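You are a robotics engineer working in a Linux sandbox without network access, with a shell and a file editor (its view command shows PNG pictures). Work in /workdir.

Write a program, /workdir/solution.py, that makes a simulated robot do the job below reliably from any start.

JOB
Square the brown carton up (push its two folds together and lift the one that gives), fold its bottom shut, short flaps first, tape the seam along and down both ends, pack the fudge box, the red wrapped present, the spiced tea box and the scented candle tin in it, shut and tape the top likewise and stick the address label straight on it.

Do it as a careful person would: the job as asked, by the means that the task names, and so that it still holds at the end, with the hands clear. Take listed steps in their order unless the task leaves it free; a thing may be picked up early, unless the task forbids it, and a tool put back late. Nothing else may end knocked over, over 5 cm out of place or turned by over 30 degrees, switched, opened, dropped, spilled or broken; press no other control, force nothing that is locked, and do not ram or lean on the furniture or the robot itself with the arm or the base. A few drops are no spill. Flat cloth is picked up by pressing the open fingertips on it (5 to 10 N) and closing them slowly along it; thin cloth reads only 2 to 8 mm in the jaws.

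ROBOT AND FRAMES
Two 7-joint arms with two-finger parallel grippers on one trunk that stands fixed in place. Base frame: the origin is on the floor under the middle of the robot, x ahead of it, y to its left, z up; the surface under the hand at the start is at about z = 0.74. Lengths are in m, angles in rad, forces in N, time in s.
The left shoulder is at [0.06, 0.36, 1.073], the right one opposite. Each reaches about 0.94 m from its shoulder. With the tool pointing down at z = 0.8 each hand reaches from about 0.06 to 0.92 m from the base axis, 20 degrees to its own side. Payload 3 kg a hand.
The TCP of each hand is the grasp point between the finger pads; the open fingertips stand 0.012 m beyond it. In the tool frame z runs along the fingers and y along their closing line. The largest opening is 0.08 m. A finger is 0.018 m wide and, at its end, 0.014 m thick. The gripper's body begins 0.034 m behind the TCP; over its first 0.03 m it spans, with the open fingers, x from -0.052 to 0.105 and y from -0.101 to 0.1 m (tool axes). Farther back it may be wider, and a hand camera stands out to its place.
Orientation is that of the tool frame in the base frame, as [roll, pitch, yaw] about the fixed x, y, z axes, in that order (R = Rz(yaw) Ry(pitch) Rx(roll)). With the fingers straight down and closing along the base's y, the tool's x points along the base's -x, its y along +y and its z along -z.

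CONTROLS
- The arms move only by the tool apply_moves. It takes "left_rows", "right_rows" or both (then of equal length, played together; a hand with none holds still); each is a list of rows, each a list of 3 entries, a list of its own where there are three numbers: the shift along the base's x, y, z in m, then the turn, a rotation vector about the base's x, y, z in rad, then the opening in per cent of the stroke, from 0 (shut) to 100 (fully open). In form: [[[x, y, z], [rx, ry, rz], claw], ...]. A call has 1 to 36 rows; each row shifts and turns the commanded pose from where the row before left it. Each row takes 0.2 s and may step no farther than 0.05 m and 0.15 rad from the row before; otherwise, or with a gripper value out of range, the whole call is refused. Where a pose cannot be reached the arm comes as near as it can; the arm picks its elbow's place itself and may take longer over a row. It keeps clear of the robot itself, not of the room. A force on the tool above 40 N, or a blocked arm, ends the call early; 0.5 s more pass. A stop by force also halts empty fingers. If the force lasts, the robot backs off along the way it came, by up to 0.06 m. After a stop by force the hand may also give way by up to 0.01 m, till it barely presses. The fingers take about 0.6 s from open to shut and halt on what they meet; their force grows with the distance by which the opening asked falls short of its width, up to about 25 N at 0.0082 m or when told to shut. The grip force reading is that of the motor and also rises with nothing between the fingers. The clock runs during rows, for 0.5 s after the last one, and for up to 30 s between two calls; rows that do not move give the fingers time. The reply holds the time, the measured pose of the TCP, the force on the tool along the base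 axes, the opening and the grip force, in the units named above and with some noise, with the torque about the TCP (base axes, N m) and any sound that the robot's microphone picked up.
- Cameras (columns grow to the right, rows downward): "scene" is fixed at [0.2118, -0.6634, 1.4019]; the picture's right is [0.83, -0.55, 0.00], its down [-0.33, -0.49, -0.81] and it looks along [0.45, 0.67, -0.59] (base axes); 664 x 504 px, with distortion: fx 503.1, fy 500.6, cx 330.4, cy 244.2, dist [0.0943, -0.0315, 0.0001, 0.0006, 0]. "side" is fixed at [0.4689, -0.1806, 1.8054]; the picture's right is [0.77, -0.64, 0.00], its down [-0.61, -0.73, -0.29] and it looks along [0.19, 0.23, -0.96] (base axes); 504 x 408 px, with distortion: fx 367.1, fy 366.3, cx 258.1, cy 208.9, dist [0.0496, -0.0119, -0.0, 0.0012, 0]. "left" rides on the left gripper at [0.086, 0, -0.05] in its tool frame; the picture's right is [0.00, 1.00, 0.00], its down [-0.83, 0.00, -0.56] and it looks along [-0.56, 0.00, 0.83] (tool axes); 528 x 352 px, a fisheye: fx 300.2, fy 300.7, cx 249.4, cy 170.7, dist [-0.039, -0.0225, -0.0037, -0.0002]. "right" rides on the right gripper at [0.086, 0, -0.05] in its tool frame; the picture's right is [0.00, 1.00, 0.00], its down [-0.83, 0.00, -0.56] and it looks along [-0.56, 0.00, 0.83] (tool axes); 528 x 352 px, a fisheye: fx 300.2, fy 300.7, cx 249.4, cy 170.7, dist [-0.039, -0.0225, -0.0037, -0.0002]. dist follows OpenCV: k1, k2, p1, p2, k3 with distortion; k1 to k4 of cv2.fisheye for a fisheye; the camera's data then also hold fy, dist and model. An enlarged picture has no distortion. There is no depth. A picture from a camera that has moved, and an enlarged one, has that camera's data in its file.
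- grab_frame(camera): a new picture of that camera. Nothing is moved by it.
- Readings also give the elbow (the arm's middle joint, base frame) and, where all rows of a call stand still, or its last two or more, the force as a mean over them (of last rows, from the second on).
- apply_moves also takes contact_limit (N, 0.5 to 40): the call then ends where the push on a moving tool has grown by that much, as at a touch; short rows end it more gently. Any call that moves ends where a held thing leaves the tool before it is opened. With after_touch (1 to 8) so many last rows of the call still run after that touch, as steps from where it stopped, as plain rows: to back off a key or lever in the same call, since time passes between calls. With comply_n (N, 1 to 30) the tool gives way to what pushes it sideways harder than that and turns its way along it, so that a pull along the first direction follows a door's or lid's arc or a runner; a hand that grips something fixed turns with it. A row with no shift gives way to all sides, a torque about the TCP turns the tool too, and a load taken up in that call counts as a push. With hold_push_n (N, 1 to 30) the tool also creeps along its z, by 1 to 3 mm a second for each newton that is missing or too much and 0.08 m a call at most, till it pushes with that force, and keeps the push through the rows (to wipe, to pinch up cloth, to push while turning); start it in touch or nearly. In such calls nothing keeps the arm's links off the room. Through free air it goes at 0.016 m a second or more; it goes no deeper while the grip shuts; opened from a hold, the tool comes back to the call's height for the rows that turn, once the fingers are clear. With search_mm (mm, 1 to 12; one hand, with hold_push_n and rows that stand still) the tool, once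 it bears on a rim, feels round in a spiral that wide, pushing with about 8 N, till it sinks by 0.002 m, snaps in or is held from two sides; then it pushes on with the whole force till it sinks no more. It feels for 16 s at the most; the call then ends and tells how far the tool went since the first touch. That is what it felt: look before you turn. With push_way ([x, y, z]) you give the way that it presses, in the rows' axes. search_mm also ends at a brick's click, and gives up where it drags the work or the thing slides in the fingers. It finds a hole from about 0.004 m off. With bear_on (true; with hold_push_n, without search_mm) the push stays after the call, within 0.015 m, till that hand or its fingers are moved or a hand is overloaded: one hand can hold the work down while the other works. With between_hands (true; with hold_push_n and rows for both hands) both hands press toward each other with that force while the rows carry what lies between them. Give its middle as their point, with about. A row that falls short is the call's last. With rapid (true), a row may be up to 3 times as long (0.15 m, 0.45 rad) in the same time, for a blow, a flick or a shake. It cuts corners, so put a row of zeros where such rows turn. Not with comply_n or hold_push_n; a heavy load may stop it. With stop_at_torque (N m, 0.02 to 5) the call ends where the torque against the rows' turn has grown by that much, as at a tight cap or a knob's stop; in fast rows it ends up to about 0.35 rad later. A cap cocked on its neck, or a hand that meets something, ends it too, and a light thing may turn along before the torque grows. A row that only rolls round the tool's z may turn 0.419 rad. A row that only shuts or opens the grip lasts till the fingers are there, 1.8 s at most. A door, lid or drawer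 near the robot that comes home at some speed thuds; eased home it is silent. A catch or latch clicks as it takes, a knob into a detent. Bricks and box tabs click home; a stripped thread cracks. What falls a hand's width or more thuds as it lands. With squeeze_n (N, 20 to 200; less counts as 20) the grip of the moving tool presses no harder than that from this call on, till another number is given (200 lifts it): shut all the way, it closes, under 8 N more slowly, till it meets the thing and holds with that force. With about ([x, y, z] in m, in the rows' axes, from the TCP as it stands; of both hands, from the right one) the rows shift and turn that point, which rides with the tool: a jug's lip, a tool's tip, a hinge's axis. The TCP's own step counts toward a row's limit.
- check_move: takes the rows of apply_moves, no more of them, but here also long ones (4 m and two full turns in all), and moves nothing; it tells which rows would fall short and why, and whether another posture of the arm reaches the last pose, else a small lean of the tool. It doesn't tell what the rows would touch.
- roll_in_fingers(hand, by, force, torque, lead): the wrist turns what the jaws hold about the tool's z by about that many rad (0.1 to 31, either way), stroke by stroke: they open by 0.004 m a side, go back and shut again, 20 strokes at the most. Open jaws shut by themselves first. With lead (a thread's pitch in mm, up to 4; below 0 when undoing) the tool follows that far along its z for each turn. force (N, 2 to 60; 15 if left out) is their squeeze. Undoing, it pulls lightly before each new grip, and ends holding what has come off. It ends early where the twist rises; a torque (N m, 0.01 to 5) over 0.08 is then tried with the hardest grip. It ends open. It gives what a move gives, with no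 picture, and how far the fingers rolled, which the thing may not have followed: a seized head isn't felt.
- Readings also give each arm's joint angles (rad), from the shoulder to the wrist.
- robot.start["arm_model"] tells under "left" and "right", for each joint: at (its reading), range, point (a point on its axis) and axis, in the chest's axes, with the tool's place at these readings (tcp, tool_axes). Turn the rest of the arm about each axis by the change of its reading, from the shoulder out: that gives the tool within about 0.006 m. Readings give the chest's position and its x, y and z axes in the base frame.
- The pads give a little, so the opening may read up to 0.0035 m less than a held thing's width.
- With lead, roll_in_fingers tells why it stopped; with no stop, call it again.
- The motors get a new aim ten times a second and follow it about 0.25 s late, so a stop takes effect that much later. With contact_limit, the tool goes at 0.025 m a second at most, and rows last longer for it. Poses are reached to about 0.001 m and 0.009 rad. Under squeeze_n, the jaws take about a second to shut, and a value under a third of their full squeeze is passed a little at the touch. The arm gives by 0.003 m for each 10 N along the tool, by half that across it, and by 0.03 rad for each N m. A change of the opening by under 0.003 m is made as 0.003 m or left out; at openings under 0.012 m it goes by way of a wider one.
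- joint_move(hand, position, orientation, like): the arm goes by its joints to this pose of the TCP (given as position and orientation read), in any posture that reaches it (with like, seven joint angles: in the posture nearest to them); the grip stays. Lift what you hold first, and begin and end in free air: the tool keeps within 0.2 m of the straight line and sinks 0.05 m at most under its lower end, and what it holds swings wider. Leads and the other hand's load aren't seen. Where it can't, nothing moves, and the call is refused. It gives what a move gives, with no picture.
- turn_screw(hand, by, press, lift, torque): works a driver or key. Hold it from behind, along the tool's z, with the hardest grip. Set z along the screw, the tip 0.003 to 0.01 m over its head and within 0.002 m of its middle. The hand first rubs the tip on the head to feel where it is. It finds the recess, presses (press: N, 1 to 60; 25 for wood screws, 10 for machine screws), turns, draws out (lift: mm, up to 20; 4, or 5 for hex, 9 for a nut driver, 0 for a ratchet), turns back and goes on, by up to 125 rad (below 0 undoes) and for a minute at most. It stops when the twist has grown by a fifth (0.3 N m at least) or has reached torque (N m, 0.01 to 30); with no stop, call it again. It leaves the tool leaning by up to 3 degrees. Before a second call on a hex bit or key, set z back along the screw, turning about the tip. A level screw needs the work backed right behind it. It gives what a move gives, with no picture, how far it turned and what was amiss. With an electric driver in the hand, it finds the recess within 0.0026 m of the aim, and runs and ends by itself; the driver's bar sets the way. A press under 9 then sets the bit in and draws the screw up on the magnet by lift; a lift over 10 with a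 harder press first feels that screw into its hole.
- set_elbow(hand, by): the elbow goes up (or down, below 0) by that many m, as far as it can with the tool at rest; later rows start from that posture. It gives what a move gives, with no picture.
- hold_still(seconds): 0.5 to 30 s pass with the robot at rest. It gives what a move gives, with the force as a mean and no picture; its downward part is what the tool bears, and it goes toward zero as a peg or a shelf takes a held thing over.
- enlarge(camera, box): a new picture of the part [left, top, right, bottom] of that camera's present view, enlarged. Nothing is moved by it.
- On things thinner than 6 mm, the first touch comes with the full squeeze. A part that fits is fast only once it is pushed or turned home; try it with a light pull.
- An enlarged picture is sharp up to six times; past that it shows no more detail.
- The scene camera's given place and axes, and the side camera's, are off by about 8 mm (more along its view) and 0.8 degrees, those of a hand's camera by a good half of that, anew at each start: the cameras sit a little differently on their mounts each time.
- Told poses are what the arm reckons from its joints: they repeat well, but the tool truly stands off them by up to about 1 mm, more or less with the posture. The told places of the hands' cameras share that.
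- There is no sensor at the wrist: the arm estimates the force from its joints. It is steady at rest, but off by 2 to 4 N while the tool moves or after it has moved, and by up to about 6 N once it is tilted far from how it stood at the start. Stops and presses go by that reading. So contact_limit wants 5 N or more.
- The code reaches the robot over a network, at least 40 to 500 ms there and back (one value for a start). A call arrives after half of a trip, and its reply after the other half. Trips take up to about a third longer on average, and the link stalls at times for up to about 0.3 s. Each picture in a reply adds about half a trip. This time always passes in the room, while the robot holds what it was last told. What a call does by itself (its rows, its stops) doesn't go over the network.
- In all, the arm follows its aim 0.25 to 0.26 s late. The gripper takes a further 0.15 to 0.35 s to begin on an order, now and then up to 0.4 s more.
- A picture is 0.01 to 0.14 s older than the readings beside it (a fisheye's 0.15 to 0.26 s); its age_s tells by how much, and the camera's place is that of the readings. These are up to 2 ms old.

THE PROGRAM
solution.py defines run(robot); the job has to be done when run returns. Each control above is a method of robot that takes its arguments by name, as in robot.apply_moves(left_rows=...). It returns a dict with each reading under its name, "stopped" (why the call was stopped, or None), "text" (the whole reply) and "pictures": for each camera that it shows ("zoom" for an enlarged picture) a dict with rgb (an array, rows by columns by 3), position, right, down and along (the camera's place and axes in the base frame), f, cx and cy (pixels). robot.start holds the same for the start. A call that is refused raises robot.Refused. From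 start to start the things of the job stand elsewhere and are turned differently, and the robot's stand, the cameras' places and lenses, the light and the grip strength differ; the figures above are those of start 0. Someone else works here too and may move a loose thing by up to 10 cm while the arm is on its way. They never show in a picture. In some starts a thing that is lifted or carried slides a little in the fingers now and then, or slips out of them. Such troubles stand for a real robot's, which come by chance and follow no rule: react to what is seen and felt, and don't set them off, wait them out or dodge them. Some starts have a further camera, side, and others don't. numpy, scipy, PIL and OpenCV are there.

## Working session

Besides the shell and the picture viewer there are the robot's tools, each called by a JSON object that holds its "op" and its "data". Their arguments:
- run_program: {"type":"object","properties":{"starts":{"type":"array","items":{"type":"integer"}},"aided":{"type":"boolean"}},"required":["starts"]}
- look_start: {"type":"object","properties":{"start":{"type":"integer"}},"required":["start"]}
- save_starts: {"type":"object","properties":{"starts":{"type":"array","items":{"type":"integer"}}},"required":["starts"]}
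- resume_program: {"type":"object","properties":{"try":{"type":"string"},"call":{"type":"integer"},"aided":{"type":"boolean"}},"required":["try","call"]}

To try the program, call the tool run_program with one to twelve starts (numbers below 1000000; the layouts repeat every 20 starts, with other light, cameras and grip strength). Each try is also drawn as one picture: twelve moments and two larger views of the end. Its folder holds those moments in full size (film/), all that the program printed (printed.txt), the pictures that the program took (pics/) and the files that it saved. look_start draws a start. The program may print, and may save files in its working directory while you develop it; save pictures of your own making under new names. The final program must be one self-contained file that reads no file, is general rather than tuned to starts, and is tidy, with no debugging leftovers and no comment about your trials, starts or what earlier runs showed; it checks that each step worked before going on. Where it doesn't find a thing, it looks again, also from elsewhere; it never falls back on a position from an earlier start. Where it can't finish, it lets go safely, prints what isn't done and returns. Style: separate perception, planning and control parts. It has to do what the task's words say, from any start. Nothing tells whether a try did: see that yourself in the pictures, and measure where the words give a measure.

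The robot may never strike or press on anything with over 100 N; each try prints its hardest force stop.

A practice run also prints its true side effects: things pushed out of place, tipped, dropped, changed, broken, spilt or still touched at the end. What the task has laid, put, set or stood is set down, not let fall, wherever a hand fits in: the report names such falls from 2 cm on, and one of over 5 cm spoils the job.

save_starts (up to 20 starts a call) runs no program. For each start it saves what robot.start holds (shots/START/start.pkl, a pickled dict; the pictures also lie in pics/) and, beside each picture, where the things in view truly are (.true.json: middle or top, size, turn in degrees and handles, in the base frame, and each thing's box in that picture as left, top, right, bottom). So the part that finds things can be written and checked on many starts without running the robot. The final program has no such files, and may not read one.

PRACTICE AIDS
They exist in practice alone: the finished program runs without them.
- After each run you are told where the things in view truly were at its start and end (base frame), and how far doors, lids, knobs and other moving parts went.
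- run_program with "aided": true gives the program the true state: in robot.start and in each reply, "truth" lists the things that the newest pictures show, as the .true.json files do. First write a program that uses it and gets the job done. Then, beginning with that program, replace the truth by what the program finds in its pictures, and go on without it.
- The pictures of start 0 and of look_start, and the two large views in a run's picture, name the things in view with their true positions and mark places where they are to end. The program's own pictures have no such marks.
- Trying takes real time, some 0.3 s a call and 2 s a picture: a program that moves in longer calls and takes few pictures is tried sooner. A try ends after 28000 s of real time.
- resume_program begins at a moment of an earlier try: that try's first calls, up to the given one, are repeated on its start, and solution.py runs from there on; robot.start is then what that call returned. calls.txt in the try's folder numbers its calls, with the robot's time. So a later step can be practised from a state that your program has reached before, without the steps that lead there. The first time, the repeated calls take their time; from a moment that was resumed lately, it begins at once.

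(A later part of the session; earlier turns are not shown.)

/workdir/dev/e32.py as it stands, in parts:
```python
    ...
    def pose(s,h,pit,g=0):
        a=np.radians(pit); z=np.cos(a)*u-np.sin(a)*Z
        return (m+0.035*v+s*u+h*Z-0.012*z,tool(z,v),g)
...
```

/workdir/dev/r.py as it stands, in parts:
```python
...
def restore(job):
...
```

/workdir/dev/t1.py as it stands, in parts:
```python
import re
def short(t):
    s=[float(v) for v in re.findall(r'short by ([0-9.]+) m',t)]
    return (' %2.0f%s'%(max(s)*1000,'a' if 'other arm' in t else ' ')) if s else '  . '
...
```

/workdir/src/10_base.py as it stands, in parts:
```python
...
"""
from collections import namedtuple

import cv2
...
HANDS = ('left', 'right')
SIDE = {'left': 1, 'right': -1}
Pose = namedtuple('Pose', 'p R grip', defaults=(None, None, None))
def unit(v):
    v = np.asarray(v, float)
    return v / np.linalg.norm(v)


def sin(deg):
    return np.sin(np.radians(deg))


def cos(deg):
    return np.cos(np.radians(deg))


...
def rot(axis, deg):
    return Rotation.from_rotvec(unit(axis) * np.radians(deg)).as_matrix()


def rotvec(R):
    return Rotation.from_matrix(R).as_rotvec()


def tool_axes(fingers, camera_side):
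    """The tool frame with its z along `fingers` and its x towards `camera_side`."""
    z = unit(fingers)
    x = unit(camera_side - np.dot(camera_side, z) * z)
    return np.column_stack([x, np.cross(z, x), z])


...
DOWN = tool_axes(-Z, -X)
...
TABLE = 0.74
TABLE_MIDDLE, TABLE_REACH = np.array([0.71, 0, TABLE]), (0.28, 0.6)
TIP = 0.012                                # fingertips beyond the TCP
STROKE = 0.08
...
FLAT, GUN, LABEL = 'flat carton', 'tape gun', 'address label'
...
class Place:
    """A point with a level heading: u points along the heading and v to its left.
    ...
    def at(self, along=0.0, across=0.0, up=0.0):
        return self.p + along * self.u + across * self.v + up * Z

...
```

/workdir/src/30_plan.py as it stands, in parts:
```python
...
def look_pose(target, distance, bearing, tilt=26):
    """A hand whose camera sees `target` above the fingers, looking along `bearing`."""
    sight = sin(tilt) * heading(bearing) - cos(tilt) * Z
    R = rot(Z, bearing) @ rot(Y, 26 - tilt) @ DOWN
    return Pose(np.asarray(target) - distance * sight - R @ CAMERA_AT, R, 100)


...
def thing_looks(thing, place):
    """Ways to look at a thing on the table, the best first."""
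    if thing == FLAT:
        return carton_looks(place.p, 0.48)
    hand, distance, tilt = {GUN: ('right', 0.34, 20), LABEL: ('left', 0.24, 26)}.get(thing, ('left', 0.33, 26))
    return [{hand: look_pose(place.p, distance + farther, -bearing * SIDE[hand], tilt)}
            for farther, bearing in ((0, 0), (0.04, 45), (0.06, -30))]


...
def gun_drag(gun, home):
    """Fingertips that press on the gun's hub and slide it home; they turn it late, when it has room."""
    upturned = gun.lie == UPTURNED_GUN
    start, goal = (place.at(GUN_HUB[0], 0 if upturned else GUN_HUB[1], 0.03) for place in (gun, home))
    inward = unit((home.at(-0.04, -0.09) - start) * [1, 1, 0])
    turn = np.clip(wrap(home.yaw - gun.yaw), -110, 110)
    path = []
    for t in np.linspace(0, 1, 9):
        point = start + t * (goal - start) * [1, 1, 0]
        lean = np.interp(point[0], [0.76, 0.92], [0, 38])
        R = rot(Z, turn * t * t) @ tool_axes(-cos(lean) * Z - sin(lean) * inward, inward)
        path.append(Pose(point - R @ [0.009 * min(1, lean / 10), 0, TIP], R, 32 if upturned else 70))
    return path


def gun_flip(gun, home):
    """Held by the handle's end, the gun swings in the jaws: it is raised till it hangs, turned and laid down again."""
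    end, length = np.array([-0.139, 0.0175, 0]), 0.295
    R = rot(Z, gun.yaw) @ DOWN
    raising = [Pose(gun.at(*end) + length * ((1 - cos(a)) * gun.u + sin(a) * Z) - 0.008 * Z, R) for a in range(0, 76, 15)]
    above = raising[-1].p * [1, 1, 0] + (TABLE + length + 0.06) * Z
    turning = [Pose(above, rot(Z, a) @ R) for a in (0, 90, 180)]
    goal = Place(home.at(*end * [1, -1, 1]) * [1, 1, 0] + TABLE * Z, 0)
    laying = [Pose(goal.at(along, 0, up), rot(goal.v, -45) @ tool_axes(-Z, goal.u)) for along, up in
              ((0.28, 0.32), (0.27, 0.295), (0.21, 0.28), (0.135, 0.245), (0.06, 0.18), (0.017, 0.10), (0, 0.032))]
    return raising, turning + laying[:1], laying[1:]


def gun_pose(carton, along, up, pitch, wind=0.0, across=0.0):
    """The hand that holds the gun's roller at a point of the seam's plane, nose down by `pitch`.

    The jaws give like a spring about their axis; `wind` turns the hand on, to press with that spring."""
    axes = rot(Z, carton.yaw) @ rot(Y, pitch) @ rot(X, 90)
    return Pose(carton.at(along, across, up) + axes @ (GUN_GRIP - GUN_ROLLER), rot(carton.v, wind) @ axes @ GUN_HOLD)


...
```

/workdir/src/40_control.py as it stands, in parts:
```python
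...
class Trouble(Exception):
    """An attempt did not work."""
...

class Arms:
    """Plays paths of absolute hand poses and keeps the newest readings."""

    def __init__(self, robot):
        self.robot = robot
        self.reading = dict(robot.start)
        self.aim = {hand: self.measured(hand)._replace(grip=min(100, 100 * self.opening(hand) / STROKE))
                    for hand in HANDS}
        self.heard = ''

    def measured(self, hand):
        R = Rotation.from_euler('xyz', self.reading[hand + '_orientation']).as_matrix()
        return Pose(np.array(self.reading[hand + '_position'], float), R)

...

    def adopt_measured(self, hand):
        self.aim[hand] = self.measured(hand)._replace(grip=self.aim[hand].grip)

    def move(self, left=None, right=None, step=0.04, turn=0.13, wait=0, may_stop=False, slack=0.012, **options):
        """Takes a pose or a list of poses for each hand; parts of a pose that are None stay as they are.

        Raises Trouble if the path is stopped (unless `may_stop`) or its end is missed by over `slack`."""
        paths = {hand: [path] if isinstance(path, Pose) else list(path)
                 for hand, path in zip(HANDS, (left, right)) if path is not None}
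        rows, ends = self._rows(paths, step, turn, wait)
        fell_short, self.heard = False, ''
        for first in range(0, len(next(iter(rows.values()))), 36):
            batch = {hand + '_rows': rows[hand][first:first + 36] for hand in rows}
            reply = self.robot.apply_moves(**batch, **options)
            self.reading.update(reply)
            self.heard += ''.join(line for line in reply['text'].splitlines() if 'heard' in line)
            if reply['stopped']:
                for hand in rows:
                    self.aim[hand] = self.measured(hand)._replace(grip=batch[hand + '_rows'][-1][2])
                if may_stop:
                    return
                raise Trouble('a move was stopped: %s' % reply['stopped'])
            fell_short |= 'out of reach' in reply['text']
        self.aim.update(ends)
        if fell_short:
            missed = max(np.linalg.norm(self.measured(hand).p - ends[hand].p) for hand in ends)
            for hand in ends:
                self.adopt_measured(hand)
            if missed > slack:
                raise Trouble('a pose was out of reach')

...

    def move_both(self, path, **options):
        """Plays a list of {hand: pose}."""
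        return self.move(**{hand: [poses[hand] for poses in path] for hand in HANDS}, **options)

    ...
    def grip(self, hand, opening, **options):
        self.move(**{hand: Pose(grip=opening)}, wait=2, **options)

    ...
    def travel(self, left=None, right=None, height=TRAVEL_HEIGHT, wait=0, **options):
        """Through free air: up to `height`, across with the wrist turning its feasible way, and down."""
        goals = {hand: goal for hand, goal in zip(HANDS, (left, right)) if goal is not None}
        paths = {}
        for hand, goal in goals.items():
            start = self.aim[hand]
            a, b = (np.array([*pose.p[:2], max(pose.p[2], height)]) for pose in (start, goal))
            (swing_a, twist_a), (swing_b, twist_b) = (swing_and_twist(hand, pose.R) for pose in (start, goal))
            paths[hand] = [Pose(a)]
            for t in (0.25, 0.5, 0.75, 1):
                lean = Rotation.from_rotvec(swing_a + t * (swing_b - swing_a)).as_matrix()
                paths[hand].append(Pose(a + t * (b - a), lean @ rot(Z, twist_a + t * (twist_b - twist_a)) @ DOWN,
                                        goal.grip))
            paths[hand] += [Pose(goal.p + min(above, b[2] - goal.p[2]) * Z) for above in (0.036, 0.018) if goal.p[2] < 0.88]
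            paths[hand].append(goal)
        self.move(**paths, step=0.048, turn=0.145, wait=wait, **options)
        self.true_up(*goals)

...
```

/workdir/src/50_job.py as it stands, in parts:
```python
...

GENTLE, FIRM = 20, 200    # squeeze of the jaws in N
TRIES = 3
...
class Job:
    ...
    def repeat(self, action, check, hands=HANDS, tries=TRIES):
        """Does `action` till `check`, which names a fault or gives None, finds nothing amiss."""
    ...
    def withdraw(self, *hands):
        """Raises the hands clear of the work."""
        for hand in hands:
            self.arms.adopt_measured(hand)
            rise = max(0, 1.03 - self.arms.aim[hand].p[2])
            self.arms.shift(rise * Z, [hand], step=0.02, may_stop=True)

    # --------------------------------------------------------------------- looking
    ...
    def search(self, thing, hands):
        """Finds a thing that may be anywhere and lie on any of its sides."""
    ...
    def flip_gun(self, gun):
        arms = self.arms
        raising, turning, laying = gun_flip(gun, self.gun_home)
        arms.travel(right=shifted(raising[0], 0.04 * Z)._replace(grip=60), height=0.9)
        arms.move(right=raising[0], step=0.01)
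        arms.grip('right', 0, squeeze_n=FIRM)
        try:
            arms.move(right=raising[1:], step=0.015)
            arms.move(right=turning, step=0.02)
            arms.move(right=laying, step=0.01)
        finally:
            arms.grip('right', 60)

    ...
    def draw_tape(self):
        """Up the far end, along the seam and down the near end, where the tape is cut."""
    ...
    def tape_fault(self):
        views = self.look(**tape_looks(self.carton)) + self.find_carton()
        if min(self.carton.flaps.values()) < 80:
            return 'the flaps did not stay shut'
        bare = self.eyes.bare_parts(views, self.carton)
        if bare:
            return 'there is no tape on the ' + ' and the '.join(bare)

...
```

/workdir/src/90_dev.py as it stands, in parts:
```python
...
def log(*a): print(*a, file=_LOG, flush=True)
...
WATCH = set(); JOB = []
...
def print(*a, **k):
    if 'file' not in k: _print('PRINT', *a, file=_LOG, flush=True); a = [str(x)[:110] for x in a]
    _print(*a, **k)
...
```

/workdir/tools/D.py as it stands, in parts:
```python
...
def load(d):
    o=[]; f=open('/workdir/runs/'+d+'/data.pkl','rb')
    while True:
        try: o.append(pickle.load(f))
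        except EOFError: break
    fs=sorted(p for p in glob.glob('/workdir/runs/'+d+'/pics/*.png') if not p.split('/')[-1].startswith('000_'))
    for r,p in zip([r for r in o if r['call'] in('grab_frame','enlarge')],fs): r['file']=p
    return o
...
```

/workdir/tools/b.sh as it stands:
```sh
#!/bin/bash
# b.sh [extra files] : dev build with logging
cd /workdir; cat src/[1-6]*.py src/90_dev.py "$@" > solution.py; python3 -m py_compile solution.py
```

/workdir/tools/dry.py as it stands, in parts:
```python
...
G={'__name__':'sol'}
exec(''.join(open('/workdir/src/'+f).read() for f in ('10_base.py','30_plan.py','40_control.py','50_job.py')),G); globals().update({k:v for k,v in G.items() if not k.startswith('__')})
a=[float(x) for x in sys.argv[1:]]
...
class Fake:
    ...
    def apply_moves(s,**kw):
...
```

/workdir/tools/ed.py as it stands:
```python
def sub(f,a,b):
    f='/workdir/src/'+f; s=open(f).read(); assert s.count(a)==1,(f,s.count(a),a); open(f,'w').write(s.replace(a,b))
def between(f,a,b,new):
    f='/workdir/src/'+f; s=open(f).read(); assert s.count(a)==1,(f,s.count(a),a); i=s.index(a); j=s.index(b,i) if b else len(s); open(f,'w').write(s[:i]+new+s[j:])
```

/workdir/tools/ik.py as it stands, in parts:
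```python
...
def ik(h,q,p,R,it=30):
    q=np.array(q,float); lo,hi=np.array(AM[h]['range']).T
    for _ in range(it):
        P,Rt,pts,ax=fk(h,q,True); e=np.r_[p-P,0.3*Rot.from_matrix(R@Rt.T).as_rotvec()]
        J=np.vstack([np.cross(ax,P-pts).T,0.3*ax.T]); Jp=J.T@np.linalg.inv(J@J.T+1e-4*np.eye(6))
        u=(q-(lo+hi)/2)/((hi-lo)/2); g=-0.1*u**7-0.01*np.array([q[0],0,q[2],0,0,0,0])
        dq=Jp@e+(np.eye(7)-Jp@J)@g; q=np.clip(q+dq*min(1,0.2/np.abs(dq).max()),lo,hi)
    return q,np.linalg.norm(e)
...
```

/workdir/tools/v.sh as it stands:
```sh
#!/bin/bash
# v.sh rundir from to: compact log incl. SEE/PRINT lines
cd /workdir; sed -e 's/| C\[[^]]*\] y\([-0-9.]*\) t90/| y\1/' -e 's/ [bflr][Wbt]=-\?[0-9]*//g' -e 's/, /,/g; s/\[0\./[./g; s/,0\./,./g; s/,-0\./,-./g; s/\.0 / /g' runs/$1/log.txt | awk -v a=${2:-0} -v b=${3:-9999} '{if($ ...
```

View /workdir/runs/071_start38/film.png

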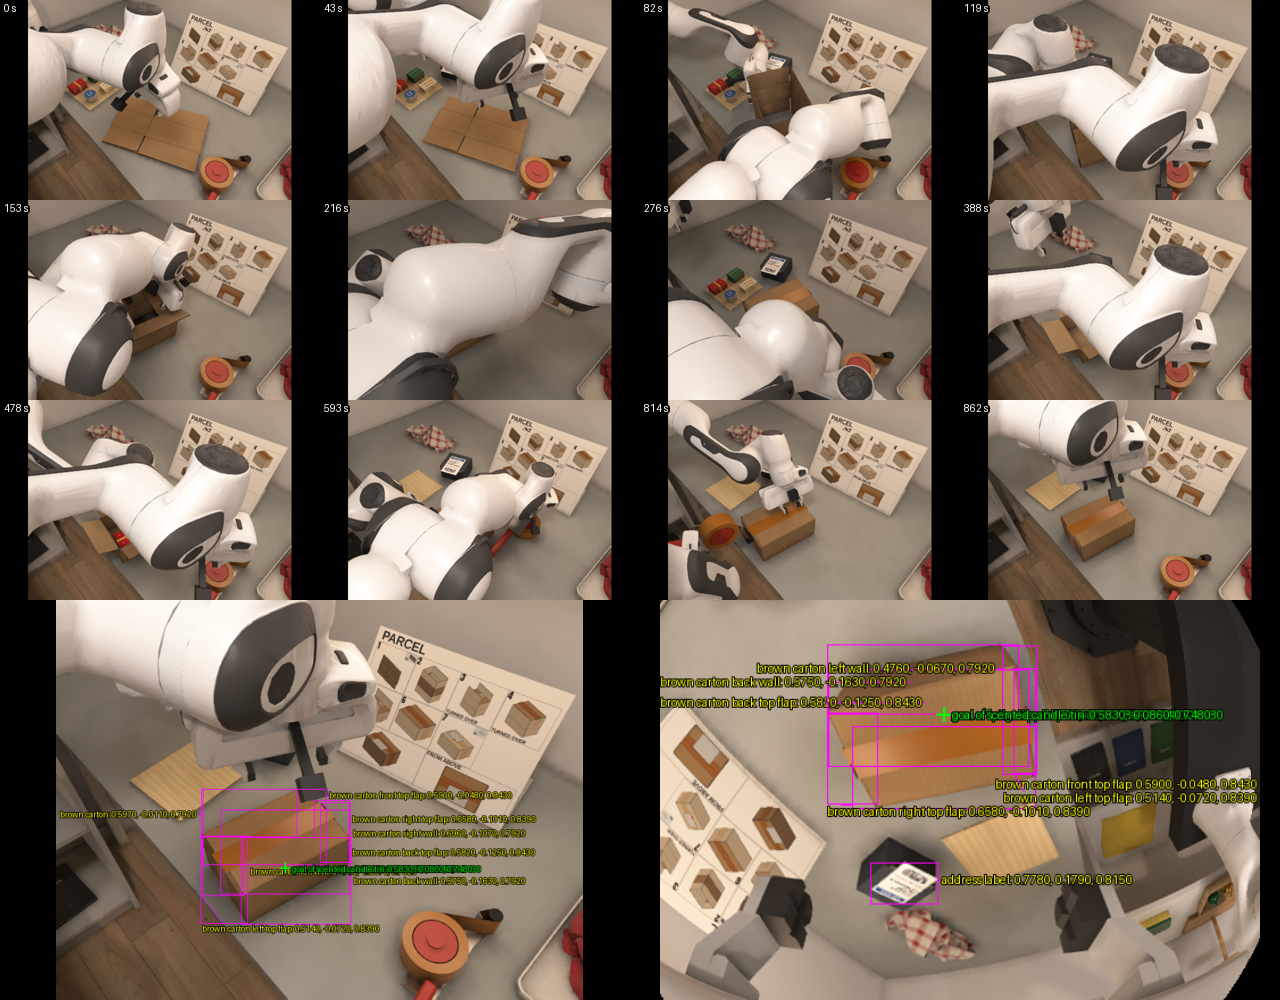

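```bash
cd /workdir && python3 - <<'E'
exec(open('/workdir/tools/ed.py').read())
between('30_plan.py',"    end, length = np.array([-0.139","def gun_pose(carton, along",'''    end, length = np.array([-0.128, 0.0175, 0]), 0.284
    R = rot(Z, gun.yaw) @ DOWN
    raising = [Pose(gun.at(*end) + length * ((1 - cos(a)) * gun.u + sin(a) * Z) - 0.007 * Z, rot(gun.v, -0.6 * a) @ R)
               for a in range(0, 76, 15)]
    above = raising[-1].p * [1, 1, 0] + (TABLE + length + 0.05) * Z
    turning = [Pose(above, rot(Z, a) @ R) for a in (0, 90, 180 - gun.yaw)]
    goal = Place(home.at(*end * [1, -1, 1]) * [1, 1, 0] + TABLE * Z, 0)
    laying = [Pose(goal.at(along, 0, up), rot(goal.v, -lean) @ tool_axes(-Z, goal.u)) for along, up, lean in
              ((0.22, 0.31, 30), (0.2, 0.27, 30), (0.125, 0.235, 30), (0.055, 0.17, 25), (0.016, 0.095, 15), (0, 0.032, 5))]
    return raising, turning + laying[:1], laying[1:]


''')
sub('50_job.py','''        arms.grip('right', 0, squeeze_n=FIRM)
        try:
            arms.move(right=raising[1:]''','''        arms.grip('right', 0, squeeze_n=LOOSE)
        try:
            arms.move(right=raising[1:]''')
sub('50_job.py',"GENTLE, FIRM = 20, 200 ","GENTLE, LOOSE, FIRM = 20, 25, 200 ")
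E
cat > dev/t2.py <<'E'
def main(job,steps):
    restore(job); WATCH.add('red tape gun'); a=job.arms; job.places[GUN]=None
    mv=a.move
    def split(left=None,right=None,**k):
        who=sys._getframe(1).f_code.co_name
        if who=='flip_gun' and isinstance(right,list):
            for p in right: mv(right=p,**k)
        else: mv(left,right,**k)
    a.move=split
    job.repeat(job.fetch_gun, job.gun_fault, ['right']); job.draw_tape()
    job.repeat(job.put_gun_back, job.gun_place_fault, ['right']); log('FAULT',job.tape_fault())
E
python3 tools/res.py 070_start40 95 > dev/r.py; tools/b.sh dev/r.py dev/t2.py
```

```text
(no output)
```

{"op": "resume_program", "data": {"try": "070_start40", "call": 95, "aided": true}}

```text
start 40: the program ran to its end; ended at 341 s after 44 calls; force stops 0; side effects: parcel back bottom is still touched; parcel front bottom is still touched; picture: runs/072_start40/film.png
truly, at the start (base frame, m): brown carton middle [0.653, -0.055, 0.742], turned -70.0 degrees; fudge box middle [0.62, 0.207, 0.761], turned -6.0 degrees; brown carton inside top [0.611, -0.07, 0.818], turned -70.0 degrees; red wrapped present middle [0.528, 0.307, 0.763], turned -4.0 degrees; spiced tea box middle [0.628, 0.299, 0.765], turned -1.0 degrees; scented candle tin middle [0.522, 0.213, 0.764], turned -94.0 degrees; address label middle [0.736, 0.219, 0.815], turned -101.0 degrees; brown carton back bottom flap middle [0.622, -0.226, 0.751], turned to 0.0 degrees (shut 90.0, open 0.0); brown carton front bottom flap middle [0.57, -0.086, 0.742], turned to 0.0 degrees (shut 90.0, open 0.0); brown carton left bottom flap middle [0.561, -0.052, 0.748], turned to 0.0 degrees (shut 90.0, open 0.0); brown carton back wall middle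 [0.705, -0.195, 0.751], turned to 178.0 degrees (shut 90.0, open 0.0); brown carton left wall middle [0.641, -0.022, 0.748], turned to 2.0 degrees (shut 90.0, open 0.0); plywood mat middle [0.575, 0.256, 0.743], turned -94.0 degrees; brown carton back top flap middle [0.789, -0.164, 0.751], turned to 0.0 degrees (shut 90.0, open 0.0); brown carton front top flap middle [0.736, -0.024, 0.742], turned to 0.0 degrees (shut 90.0, open 0.0); brown carton left top flap middle [0.72, 0.008, 0.748], turned to 0.0 degrees (shut 90.0, open 0.0)
truly, at the end (base frame, m): brown carton middle [0.619, -0.009, 0.866], turned 169.0 degrees; fudge box middle [0.62, 0.207, 0.761], turned -6.0 degrees; brown carton inside top [0.605, -0.084, 0.911], turned 169.0 degrees; red wrapped present middle [0.528, 0.307, 0.763], turned -4.0 degrees; spiced tea box middle [0.628, 0.299, 0.765], turned -1.0 degrees; scented candle tin middle [0.522, 0.213, 0.764], turned -94.0 degrees; address label middle [0.736, 0.219, 0.815], turned -101.0 degrees; brown carton right bottom flap middle [0.529, -0.071, 0.913], turned to 90.0 degrees (shut 90.0, open 0.0); brown carton right wall middle [0.492, -0.063, 0.866], turned to 87.7 degrees (shut 90.0, open 0.0); brown carton back bottom flap middle [0.592, -0.121, 0.917], turned to 90.3 degrees (shut 90.0, open 0.0); brown carton front bottom flap middle [0.612, -0.046, 0.917], turned to 90.3 degrees (shut 90.0, open 0.0); brown carton back wall middle [0.585, -0.158, 0.866], turned to 92.3 degrees (shut 90.0, open 0.0); brown carton right top flap middle [0.492, -0.062, 0.781], turned to 0.1 degrees (shut 90.0, open 0.0); brown carton left bottom flap middle [0.674, -0.096, 0.913], turned to 90.0 degrees (shut 90.0, open 0.0); brown carton back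 top flap middle [0.584, -0.159, 0.778], turned to -1.1 degrees (shut 90.0, open 0.0); brown carton front top flap middle [0.619, -0.011, 0.778], turned to 2.9 degrees (shut 90.0, open 0.0)
truly, parts that move: brown carton back bottom flap turns from 90 (shut) to 0 (open) degrees: 0 at the start, -62.8 to 90.3 on the way, 90.3 at the end; brown carton front bottom flap turns from 90 (shut) to 0 (open) degrees: 0 at the start, -79.2 to 90.3 on the way, 90.3 at the end; brown carton left bottom flap turns from 90 (shut) to 0 (open) degrees: 0 at the start, 0 to 125 on the way, 90 at the end; brown carton back wall turns from 90 (shut) to 0 (open) degrees: 178 at the start, 45 to 178 on the way, 92.3 at the end; brown carton left wall turns from 90 (shut) to 0 (open) degrees: 2 at the start, 2 to 135 on the way, 87.7 at the end; brown carton back top flap turns from 90 (shut) to 0 (open) degrees: 0 at the start, -2.3 to 0.6 on the way, -1.1 at the end; brown carton front top flap turns from 90 (shut) to 0 (open) degrees: 0 at the start, 0 to 4.2 on the way, 2.9 at the end; brown carton left top flap turns from 90 (shut) to 0 (open) degrees: 0 at the start, 0 to 0 on the way, -0 at the end
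Trouble: a pose was out of reach
Fault: a pose was out of reach
Trouble: a pose was out of reach
Fault: a pose was out of reach
Trouble: a pose was out of reach
Fault: the tape gun does not lie ready
Trouble: a pose was out of reach
Fault: a pose was out of reach
Trouble: a pose was out of reach
Fault: a pose was out of reach
Trouble: a pose was out of reach
Fault: a pose was out of reach
Trouble: a pose was out of reach
Fault: a pose was out of reach
Failure('a pose was out of reach')
```

```bash
cd /workdir && tools/v.sh 072_start40 | sed 's/ L\[[^]]*\] o[0-9.]*//' | grep -v "hold_top" | cut -c1-150
```

```text
SEE upturned tape gun  3 ['e0.43 c0.77','e0.92 c0.93'] [ 0.9526 -0.2556  0.767 ] -71.4 
SEE upturned tape gun  3 ['e0.52 c0.54','e0.94 c1.00'] [ 0.9529 -0.2528  0.767 ] -73.1 
108 t285 drag_gun:1318 R[1,0,1] o25.9 q0.04 g0 | y169 gun[.955,-.253,.767] y-74 t174 right hand out of reach,approached as far as the arm can: row 9 (
PRINT Trouble: a pose was out of reach
109 t286 withdraw:1125 R[2,-1,-1] o25.9 q0.14 g0 | y169.0
PRINT Fault: a pose was out of reach
PRINT Trouble: a pose was out of reach
112 t290 withdraw:1125 R[2,-1,-1] o80 q-0.06 g0 | y169.0
PRINT Fault: a pose was out of reach
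PRINT Trouble: a pose was out of reach
115 t293 withdraw:1125 R[2,-1,-2] o80 q0.00 g0 | y169.0
SEE upturned tape gun  3 ['e0.60 c0.69','e0.95 c0.98'] [ 0.9596 -0.2481  0.767 ] -76.2 err [4.6 4.9 0. ] -2.2 stale
SEE upturned tape gun  3 ['e0.51 c0.59','e0.93 c1.00'] [ 0.9618 -0.2457  0.767 ] -77.6 err [6.8 7.3 0. ] -3.6 stale
PRINT Fault: the tape gun does not lie ready
128 t325 drag_gun:1318 R[2,0,1] o25.9 q0.13 g0 | y169 right hand out of reach,approached as far as the arm can: row 8 (row 8: the arm is stretched; sh
PRINT Trouble: a pose was out of reach
129 t327 withdraw:1125 R[2,-1,0] o25.9 q0.15 g0 | y169.0
PRINT Fault: a pose was out of reach
PRINT Trouble: a pose was out of reach
132 t331 withdraw:1125 R[2,-1,0] o79.5 q0.13 g0 | y169.0
PRINT Fault: a pose was out of reach
PRINT Trouble: a pose was out of reach
135 t334 withdraw:1125 R[2,-2,0] o79.5 q-0.02 g0 | y169.0
PRINT Fault: a pose was out of reach
PRINT Trouble: a pose was out of reach
138 t340 withdraw:1125 R[3,0,0] o79.5 q0.25 g0 | y169.0
PRINT Fault: a pose was out of reach
EXC Failure('a pose was out of reach') [('repeat',1107),('fetch_gun',1363),('hover_over',1162),('ready_gun',1355),('repeat',1118)]
PRINT Failure('a pose was out of reach')
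```

```bash
cd /workdir && grep "out of reach," runs/072_start40/log.txt | cut -c1-20,150-480 | head -6; python3 - <<'E'
import sys; sys.path.insert(0,'tools'); from D import *
D=load('072_start40')
for r in D:
    if 105<r['n']<116: print(r['n'],r['who'][0],r['right_position'],r['right_orientation'],r['right_joint angles'])
E
grep -n "def travel" -A22 src/40_control.py | tail -12
```

```text
102 t276 look:1130 L8 rb=90 right hand out of reach, approached as far as the arm can: row 7 (row 7: the arm is stretched; short by 0.024 m and 0.087 rad)
104 t278 look:1130 Lrb=90 right hand out of reach, approached as far as the arm can: row 2 (row 2: the arm is stretched; short by 0.028 m and 0.105 rad)
106 t280 look:1130 L rb=90 right hand out of reach, approached as far as the arm can: row 2 (row 2: the arm is stretched; short by 0.012 m and 0.105 rad)
108 t285 drag_gun:13=90 gun[0.955, -0.253, 0.767] y-74.0 t174 right hand out of reach, approached as far as the arm can: row 9 (row 9: the arm is stretched; short by 0.013 m and 0.052 rad)
110 t287 look:1130 L rb=90 right hand out of reach, approached as far as the arm can: row 1 (row 1: the arm is stretched; short by 0.013 m and 0.0 rad)
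111 t289 look:1130 L-0 rb=90 right hand out of reach, approached as far as the arm can: row 1 (row 1: the arm is stretched; short by 0.03 m and 0.0 rad)
106 look:1130 [0.8117, -0.2522, 1.0887] [3.095, -0.044, -2.785] [0.18, 1.004, -0.169, 0.457, 0.178, 1.74, -0.246]
107 look:1131 [0.8117, -0.2522, 1.0887] [3.095, -0.044, -2.785] [0.18, 1.004, -0.169, 0.457, 0.178, 1.74, -0.246]
108 drag_gun:1318 [0.9521, -0.2862, 1.0207] [3.131, 0.623, -2.571] [0.026, 1.223, 0.023, 0.442, 0.36, 0.963, -0.675]
109 withdraw:1125 [0.9509, -0.286, 1.0301] [3.133, 0.621, -2.573] [-0.016, 1.175, 0.159, 0.515, 0.222, 0.935, -0.649]
110 look:1130 [0.9491, -0.2865, 1.0408] [3.129, 0.619, -2.571] [-0.012, 1.192, 0.162, 0.454, 0.211, 0.981, -0.639]
111 look:1130 [0.9482, -0.2868, 1.052] [3.136, 0.62, -2.567] [-0.035, 1.157, 0.225, 0.499, 0.143, 0.97, -0.623]
112 withdraw:1125 [0.9482, -0.2866, 1.0519] [3.136, 0.62, -2.567] [-0.035, 1.157, 0.225, 0.499, 0.143, 0.97, -0.623]
113 look:1130 [0.9466, -0.2863, 1.0601] [3.137, 0.618, -2.567] [-0.035, 1.162, 0.237, 0.468, 0.127, 0.997, -0.614]
114 look:1130 [0.945, -0.2862, 1.0698] [3.137, 0.618, -2.567] [-0.031, 1.164, 0.236, 0.438, 0.126, 1.021, -0.607]
115 withdraw:1125 [0.945, -0.2863, 1.0701] [3.136, 0.62, -2.568] [-0.031, 1.164, 0.236, 0.438, 0.126, 1.021, -0.607]
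125-                paths[hand].append(Pose(a + t * (b - a), lean @ rot(Z, twist_a + t * (twist_b - twist_a)) @ DOWN,
126-                                        goal.grip))
127-            paths[hand] += [Pose(goal.p + min(above, b[2] - goal.p[2]) * Z) for above in (0.036, 0.018) if goal.p[2] < 0.88]
128-            paths[hand].append(goal)
129-        self.move(**paths, step=0.048, turn=0.145, wait=wait, **options)
130-        self.true_up(*goals)
131-
132-    def true_up(self, *hands):
133-        """In free air: takes out what presses and stops have left between the aim and the real pose."""
134-        goals = {}
135-        for hand in hands:
136-            aim, real = self.aim[hand], self.measured(hand)
```

```bash
cd /workdir && grep -ho "hand out of reach.*" runs/*/log.txt | sed 's/[0-9]\.[0-9]*/N/g; s/[0-9]\+/K/g' | sort | uniq -c | sort -rn | head -12 | cut -c1-260; grep -c "out of reach" runs/070*/log.txt runs/069*/log.txt | tr '\n' ' '; grep -h "out of reach" runs/070*/log.txt | awk '{printf "%s %s ", $1,$3; sub(/.*hand out of reach, approached as far as the arm can:/,""); print}' | cut -c1-160 | head -20
```

```text
    128 hand out of reach, approached as far as the arm can: row K
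     26 hand out of reach, approached as far as the arm can: row K (row K: the arm is stretched; short by N m and N rad)
     13 hand out of reach, approached as far as the arm can: row K (row K: the arm would meet the other arm; short by N m and N rad)
      6 hand out of reach, approached as far as the arm can: row K (row K: joint K at its end (K is at the shoulder); short by N m and N rad)
      5 hand out of reach, approached as far as the arm can: row K (row K: the arm would meet the robot's body; short by N m and N rad) heard: rip
      2 hand out of reach, approached as far as the arm can: row K (row K: the arm would meet the other arm; short by N m and N rad)']
      2 hand out of reach, approached as far as the arm can: row K (row K: the arm is stretched; short by N m and N rad)']
      1 hand out of reach, approached as far as the arm can: row K (row K: joint K, K at its end (K is at the shoulder); short by N m and N rad)
runs/070_start38/log.txt:0 runs/070_start39/log.txt:0 runs/070_start40/log.txt:0 runs/070_start41/log.txt:0 runs/070_start42/log.txt:0 runs/070_start43/log.txt:0 runs/070_start44/log.txt:0 runs/070_start45/log.txt:0 runs/069_start26/log.txt:1 runs/069_start28/log.txt:1 runs/069_start29/log.txt:2 runs/069_start30/log.txt:0 runs/069_start32/log.txt:0 runs/069_start33/log.txt:0 runs/069_start34/log.txt:2 runs/069_start35/log.txt:2 runs/069_start36/log.txt:0 runs/069_start37/log.txt:0 
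```

```bash
cd /workdir && python3 - <<'E'
exec(open('/workdir/tools/ed.py').read())
sub('10_base.py',"from collections import namedtuple\n","import re\nfrom collections import namedtuple\n")
sub('10_base.py',"TIP = 0.012 ","SHOULDER = {hand: np.array([0.06, 0.36 * SIDE[hand], 1.073]) for hand in HANDS}\nTIP = 0.012 ")
f='40_control.py'
between(f,"        Raises Trouble if the path is stopped","    def move_both",'''        Raises Trouble if the path is stopped (unless `may_stop`) or a pose is missed by over `slack`."""
        paths = {hand: [path] if isinstance(path, Pose) else list(path)
                 for hand, path in zip(HANDS, (left, right)) if path is not None}
        paths = {hand: path + [Pose()] * wait for hand, path in paths.items()}
        self.heard = ''
        while any(paths.values()):
            paths = in_steps(self.aim, paths, step, turn)
            rows = {hand + '_rows': as_rows([self.aim[hand]] + path[:36]) for hand, path in paths.items()}
            reply = self.robot.apply_moves(**rows, **options)
            self.reading.update(reply)
            self.heard += ''.join(line for line in reply['text'].splitlines() if 'heard' in line)
            short = re.search(r'out of reach\\D*(\\d+)', reply['text'])
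            done = int(short.group(1)) if short else 36
            self.aim.update({hand: path[:done][-1] for hand, path in paths.items()})
            if reply['stopped'] or short:
                missed = max(np.linalg.norm(self.measured(hand).p - self.aim[hand].p) for hand in paths)
                self.adopt_measured(*paths)
                if reply['stopped'] and may_stop:
                    return
                if reply['stopped'] or missed > slack:
                    raise Trouble(reply['stopped'] or 'a pose was out of reach')
            paths = {hand: path[done:] for hand, path in paths.items()}

''')
sub(f,'''    def adopt_measured(self, hand):
        self.aim[hand] = self.measured(hand)._replace(grip=self.aim[hand].grip)
''','''    def adopt_measured(self, *hands):
        for hand in hands:
            self.aim[hand] = self.measured(hand)._replace(grip=self.aim[hand].grip)
''')
sub(f,'''class Arms:
''','''def in_steps(starts, paths, step, turn):
    """The hands' paths as whole poses that are reached together and lie at most `step` and `turn` apart."""
    ways = {hand: [starts[hand]] for hand in paths}
    for i in range(max(map(len, paths.values()))):
        legs = {}
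        for hand, path in paths.items():
            at = ways[hand][-1]
            goal = Pose(*(old if new is None else new for old, new in zip(at, path[min(i, len(path) - 1)])))
            legs[hand] = at, goal.p - at.p, rotvec(goal.R @ at.R.T), goal.grip
        n = max(1, *(int(np.ceil(max(np.linalg.norm(shift) / step, np.linalg.norm(spin) / turn) - 1e-6))
                     for _, shift, spin, _ in legs.values()))
        for hand, (at, shift, spin, grip) in legs.items():
            ways[hand] += [Pose(at.p + t * shift, Rotation.from_rotvec(t * spin).as_matrix() @ at.R, grip)
                           for t in np.arange(1, n + 1) / n]
    return {hand: way[1:] for hand, way in ways.items()}


def as_rows(poses):
    return [[np.round(b.p - a.p, 7).tolist(), np.round(rotvec(b.R @ a.R.T), 7).tolist(), float(b.grip)]
            for a, b in zip(poses, poses[1:])]


def raised(hand, point, height):
    """The point lifted to `height`, and drawn in towards the shoulder where the arm would be stretched."""
    if point[2] >= height:
        return point
    out = (point - SHOULDER[hand]) * [1, 1, 0]
    return SHOULDER[hand] * [1, 1, 0] + out * min(1, 0.76 / np.linalg.norm(out)) + height * Z


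class Arms:
''')
sub(f,"a, b = (np.array([*pose.p[:2], max(pose.p[2], height)]) for pose in (start, goal))","a, b = (raised(hand, pose.p, height) for pose in (start, goal))")
sub('30_plan.py',"    return [{hand: look_pose(place.p, distance + farther, -bearing * SIDE[hand], tilt)}","    tilt += np.interp(place.p[0], [0.78, 0.96], [0, 22])\n    return [{hand: look_pose(place.p, distance + farther, -bearing * SIDE[hand], tilt)}")
sub('50_job.py','''            self.arms.adopt_measured(hand)
            rise = max(0, 1.03 - self.arms.aim[hand].p[2])
            self.arms.shift(rise * Z, [hand], step=0.02, may_stop=True)
''','''            self.arms.adopt_measured(hand)
            self.arms.move(**{hand: Pose(raised(hand, self.arms.aim[hand].p, 1.03))}, step=0.02, may_stop=True, slack=1)
''')
E
tools/b.sh dev/r.py dev/t2.py
```

```text
(no output)
```

{"op": "resume_program", "data": {"try": "070_start40", "call": 95, "aided": true}}

```text
start 40: the program ran to its end; ended at 586 s after 115 calls; force stops 0; side effects: parcel back bottom is still touched; parcel front bottom is still touched; picture: runs/073_start40/film.png
truly, at the start (base frame, m): brown carton middle [0.653, -0.055, 0.742], turned -70.0 degrees; fudge box middle [0.62, 0.207, 0.761], turned -6.0 degrees; brown carton inside top [0.611, -0.07, 0.818], turned -70.0 degrees; red wrapped present middle [0.528, 0.307, 0.763], turned -4.0 degrees; spiced tea box middle [0.628, 0.299, 0.765], turned -1.0 degrees; scented candle tin middle [0.522, 0.213, 0.764], turned -94.0 degrees; address label middle [0.736, 0.219, 0.815], turned -101.0 degrees; brown carton back bottom flap middle [0.622, -0.226, 0.751], turned to 0.0 degrees (shut 90.0, open 0.0); brown carton front bottom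 flap middle [0.57, -0.086, 0.742], turned to 0.0 degrees (shut 90.0, open 0.0); brown carton left bottom flap middle [0.561, -0.052, 0.748], turned to 0.0 degrees (shut 90.0, open 0.0); brown carton back wall middle [0.705, -0.195, 0.751], turned to 178.0 degrees (shut 90.0, open 0.0); brown carton left wall middle [0.641, -0.022, 0.748], turned to 2.0 degrees (shut 90.0, open 0.0); plywood mat middle [0.575, 0.256, 0.743], turned -94.0 degrees; brown carton back top flap middle [0.789, -0.164, 0.751], turned to 0.0 degrees (shut 90.0, open 0.0); brown carton front top flap middle [0.736, -0.024, 0.742], turned to 0.0 degrees (shut 90.0, open 0.0); brown carton left top flap middle [0.72, 0.008, 0.748], turned to 0.0 degrees (shut 90.0, open 0.0)
truly, at the end (base frame, m): brown carton middle [0.62, -0.008, 0.866], turned 169.0 degrees; fudge box middle [0.62, 0.207, 0.761], turned -6.0 degrees; brown carton inside top [0.606, -0.084, 0.911], turned 169.0 degrees; red wrapped present middle [0.528, 0.307, 0.763], turned -4.0 degrees; spiced tea box middle [0.628, 0.299, 0.765], turned -1.0 degrees; scented candle tin middle [0.522, 0.213, 0.764], turned -94.0 degrees; address label middle [0.736, 0.219, 0.815], turned -101.0 degrees; brown carton right bottom flap middle [0.53, -0.071, 0.913], turned to 90.0 degrees (shut 90.0, open 0.0); brown carton right wall middle [0.493, -0.062, 0.866], turned to 87.8 degrees (shut 90.0, open 0.0); brown carton back bottom flap middle [0.593, -0.121, 0.917], turned to 90.3 degrees (shut 90.0, open 0.0); brown carton front bottom flap middle [0.613, -0.046, 0.917], turned to 90.3 degrees (shut 90.0, open 0.0); brown carton back wall middle [0.586, -0.158, 0.866], turned to 92.2 degrees (shut 90.0, open 0.0); brown carton right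 top flap middle [0.493, -0.062, 0.781], turned to 0.1 degrees (shut 90.0, open 0.0); brown carton left bottom flap middle [0.675, -0.096, 0.913], turned to 90.0 degrees (shut 90.0, open 0.0); brown carton back top flap middle [0.585, -0.159, 0.778], turned to -1.1 degrees (shut 90.0, open 0.0); brown carton front top flap middle [0.62, -0.01, 0.778], turned to 2.6 degrees (shut 90.0, open 0.0)
truly, parts that move: brown carton back bottom flap turns from 90 (shut) to 0 (open) degrees: 0 at the start, 0 to 90.3 on the way, 90.3 at the end; brown carton front bottom flap turns from 90 (shut) to 0 (open) degrees: 0 at the start, 0 to 90.3 on the way, 90.3 at the end; brown carton left bottom flap turns from 90 (shut) to 0 (open) degrees: 0 at the start, 0 to 90 on the way, 90 at the end; brown carton back wall turns from 90 (shut) to 0 (open) degrees: 178 at the start, 92.2 to 178 on the way, 92.2 at the end; brown carton left wall turns from 90 (shut) to 0 (open) degrees: 2 at the start, 2 to 2 on the way, 2 at the end; brown carton back top flap turns from 90 (shut) to 0 (open) degrees: 0 at the start, -1.4 to 0 on the way, -1.1 at the end; brown carton front top flap turns from 90 (shut) to 0 (open) degrees: 0 at the start, 0 to 3.3 on the way, 2.6 at the end; brown carton left top flap turns from 90 (shut) to 0 (open) degrees: 0 at the start, 0 to 0 on the way, 0 at the end
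Trouble: a pose was out of reach
Fault: the tape gun does not lie ready
Trouble: a pose was out of reach
Fault: the tape gun does not lie ready
Trouble: a pose was out of reach
Fault: the tape gun does not lie ready
Trouble: a pose was out of reach
Fault: the tape gun does not lie ready
Trouble: a pose was out of reach
Fault: the tape gun does not lie ready
Trouble: a pose was out of reach
Fault: the tape gun does not lie ready
Trouble: a pose was out of reach
Fault: the tape gun does not lie ready
Failure('the tape gun does not lie ready')
```

```bash
cd /workdir && tools/v.sh 073_start40 | sed 's/ L\[[^]]*\] o[0-9.]*//' | grep -v "hold_top" | cut -c1-150
```

```text
SEE upturned tape gun  3 ['e0.46 c0.77','e0.94 c0.96'] [ 0.952  -0.2556  0.767 ] -72.1 
SEE upturned tape gun  3 ['e0.48 c0.57','e0.84 c0.98'] [ 0.9564 -0.2526  0.767 ] -73.4 
108 t290 drag_gun:1332 R[3,-1,-1] o25.9 q0.05 g0 | y169 gun[.955,-.253,.767] y-75 t175 right hand out of reach,approached as far as the arm can: row 1
PRINT Trouble: a pose was out of reach
109 t293 withdraw:1139 R[3,0,-2] o25.9 q0.03 g0 | y169.0
SEE upturned tape gun  3 ['e0.44 c0.77','e0.89 c0.93'] [ 0.9641 -0.2473  0.767 ] -76.1 err [9.1 5.7 0. ] -1.1 stale
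SEE upturned tape gun  3 ['e0.46 c0.63','e0.77 c0.98'] [ 0.965  -0.2454  0.767 ] -78 err [10.   7.6  0. ] -3 stale
PRINT Fault: the tape gun does not lie ready
122 t332 drag_gun:1332 R[2,0,-1] o25.9 q-0.05 g0 | y169 gun[.963,-.245,.767] y-79 t175 right hand out of reach,approached as far as the arm can: row 1
PRINT Trouble: a pose was out of reach
123 t335 withdraw:1139 R[2,-1,-1] o25.9 q-0.04 g0 | y169.0
SEE upturned tape gun  3 ['e0.46 c0.62','e0.96 c0.96'] [ 0.9702 -0.2411  0.767 ] -80 err [7.2 3.9 0. ] -1 stale
SEE upturned tape gun  3 ['e0.47 c0.61','e0.84 c0.96'] [ 0.9723 -0.2397  0.767 ] -80.9 err [9.3 5.3 0. ] -1.9 stale
PRINT Fault: the tape gun does not lie ready
136 t373 drag_gun:1332 R[2,-1,0] o26.1 q0.10 g0 | y169 gun[.971,-.24,.767] y-82 t174 right hand out of reach,approached as far as the arm can: row 18 
PRINT Trouble: a pose was out of reach
137 t376 withdraw:1139 R[2,0,-1] o26.1 q-0.06 g0 | y169.0
SEE upturned tape gun  3 ['e0.60 c0.70','e0.94 c0.93'] [ 0.9739 -0.2366  0.767 ] -82 err [2.9 3.4 0. ] 0 stale
SEE upturned tape gun  3 ['e0.48 c0.63','e0.87 c0.98'] [ 0.9805 -0.2358  0.767 ] -81.3 err [9.5 4.2 0. ] 0.7 stale
PRINT Fault: the tape gun does not lie ready
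151 t416 drag_gun:1332 R[2,0,0] o25.3 q-0.14 g0 | y169 gun[.975,-.237,.767] y-82 t176 right hand out of reach,approached as far as the arm can: row 18
PRINT Trouble: a pose was out of reach
152 t419 withdraw:1139 R[3,0,0] o25.3 q0.20 g0 | y169.0
SEE upturned tape gun  3 ['e0.47 c0.77','e0.93 c0.95'] [ 0.9798 -0.2336  0.767 ] -82.3 err [4.8 3.4 0. ] -0.3 stale
SEE upturned tape gun  3 ['e0.49 c0.63','e0.90 c0.98'] [ 0.9832 -0.2337  0.767 ] -81.5 err [8.2 3.3 0. ] 0.5 stale
PRINT Fault: the tape gun does not lie ready
165 t459 drag_gun:1332 R[2,-1,0] o25.3 q0.05 g0 | y169 gun[.979,-.235,.767] y-81 t176 right hand out of reach,approached as far as the arm can: row 18
PRINT Trouble: a pose was out of reach
166 t462 withdraw:1139 R[1,-1,-1] o25.3 q-0.23 g0 | y169.0
SEE upturned tape gun  3 ['e0.61 c0.73','e0.92 c0.95'] [ 0.9847 -0.2312  0.767 ] -81.4 err [5.7 3.8 0. ] -0.4 stale
SEE upturned tape gun  3 ['e0.49 c0.63','e0.87 c0.98'] [ 0.9892 -0.2319  0.767 ] -80.3 err [10.2  3.1  0. ] 0.7 stale
PRINT Fault: the tape gun does not lie ready
179 t501 drag_gun:1332 R[2,-1,1] o25.6 q-0.01 g0 | y169 gun[.986,-.232,.767] y-81 t175 right hand out of reach,approached as far as the arm can: row 1
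PRINT Trouble: a pose was out of reach
180 t504 withdraw:1139 R[3,-1,-2] o25.6 q0.12 g0 | y169.0
SEE upturned tape gun  3 ['e0.47 c0.61','e0.94 c0.95'] [ 0.988  -0.2299  0.767 ] -80.3 err [2.  2.1 0. ] 0.7 stale
SEE upturned tape gun  3 ['e0.46 c0.63','e0.79 c0.98'] [ 0.9948 -0.2289  0.767 ] -79.4 err [8.8 3.1 0. ] 1.6 stale
PRINT Fault: the tape gun does not lie ready
194 t545 drag_gun:1332 R[1,-1,0] o25.4 q0.04 g0 | y169 gun[.99,-.23,.767] y-80 t176 right hand out of reach,approached as far as the arm can: row 17 (
195 t546 drag_gun:1332 R[2,0,-2] o25.4 q0.09 g0 | y169 gun[.99,-.23,.767] y-80 t176 right hand out of reach,approached as far as the arm can: row 1 (r
PRINT Trouble: a pose was out of reach
196 t550 withdraw:1139 R[2,-1,-1] o25.4 q-0.10 g0 | y169.0
SEE upturned tape gun  3 ['e0.47 c0.59','e0.94 c0.95'] [ 0.9933 -0.2273  0.767 ] -79.8 err [3.3 2.7 0. ] 0.2 stale
SEE upturned tape gun  3 ['e0.51 c0.57','e0.86 c1.00'] [ 0.9969 -0.2267  0.767 ] -79.6 err [6.9 3.3 0. ] 0.4 stale
PRINT Fault: the tape gun does not lie ready
EXC Failure('the tape gun does not lie ready') [('repeat',1122),('fetch_gun',1377),('hover_over',1176),('ready_gun',1369),('repeat',1133)]
PRINT Failure('the tape gun does not lie ready')
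```

```bash
cd /workdir; grep "^108 " runs/073_start40/log.txt | sed 's/.*arm can://'; python3 - <<'E'
import sys; sys.path.insert(0,'tools'); from D import *
D=load('073_start40')
for r in D:
    if r['n'] in (108,122,136): print(r['n'],r['who'][0],r['right_position'],r['right_orientation'],r['right_joint angles'])
E
cat > /tmp/a.py <<'E'
exec(open('/workdir/tools/ik.py').read())
import numpy as np
def ta(f,c):
    z=np.array(f,float)/np.linalg.norm(f); x=np.array(c,float)-np.dot(c,z)*z; x/=np.linalg.norm(x); return np.column_stack([x,np.cross(z,x),z])
for az in (0,15,32):
  for lean in (38,48,58):
    o=''; out=np.array([np.cos(np.radians(az)),np.sin(np.radians(az)),0])
    for x in (0.91,0.93,0.95,0.97,0.99):
        R=ta(np.sin(np.radians(lean))*out+[0,0,-np.cos(np.radians(lean))],-out); q=np.array(AM['right']['at'])
        for xx in np.linspace(0.6,x,8): q,e=ik('right',q,np.array([xx,-0.29,0.815]),R,25)
        o+=' %.2f:%3.0f'%(x,e*1000)
    print(az,lean,o,np.round(q[3],2))
E
python3 /tmp/a.py
```

```text
 row 18 (row 18: the arm is stretched; short by 0.011 m and 0.0 rad)
108 drag_gun:1332 [0.9571, -0.2887, 0.8852] [3.136, 0.667, -2.561] [-0.005, 1.408, 0.162, 0.466, 0.307, 0.733, -0.782]
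122 drag_gun:1332 [0.9575, -0.2816, 0.89] [3.142, 0.661, -2.553] [-0.061, 1.407, 0.377, 0.489, 0.042, 0.721, -0.712]
136 drag_gun:1332 [0.9577, -0.2793, 0.8944] [-3.14, 0.661, -2.552] [-0.119, 1.438, 0.618, 0.478, -0.248, 0.735, -0.641]
0 38  0.91:  0 0.93:  0 0.95:  0 0.97: 14 0.99: 32 0.36
0 48  0.91:  0 0.93:  0 0.95:  0 0.97:  5 0.99: 27 0.44
0 58  0.91:  0 0.93:  0 0.95:  0 0.97:  7 0.99: 27 0.43
15 38  0.91:  0 0.93:  0 0.95:  0 0.97: 15 0.99: 33 0.36
15 48  0.91:  0 0.93:  0 0.95:  0 0.97:  6 0.99: 27 0.44
15 58  0.91:  0 0.93:  0 0.95:  0 0.97:  6 0.99: 27 0.43
32 38  0.91:  0 0.93:  0 0.95:  1 0.97: 22 0.99: 39 0.31
32 48  0.91:  0 0.93:  0 0.95:  0 0.97: 12 0.99: 32 0.39
32 58  0.91:  0 0.93:  0 0.95:  0 0.97:  7 0.99: 28 0.43
```

```bash
cd /workdir && python3 - <<'E'
exec(open('/workdir/tools/ed.py').read())
sub('30_plan.py','''    inward = unit((home.at(-0.04, -0.09) - start) * [1, 1, 0])
''','''    inward = unit((home.at(-0.04, -0.09) - start) * [1, 1, 0])
    start = start - np.clip(start[0] - 0.915, 0, 0.045) * X
''')
E
tools/b.sh dev/r.py dev/t2.py
```

```text
(no output)
```

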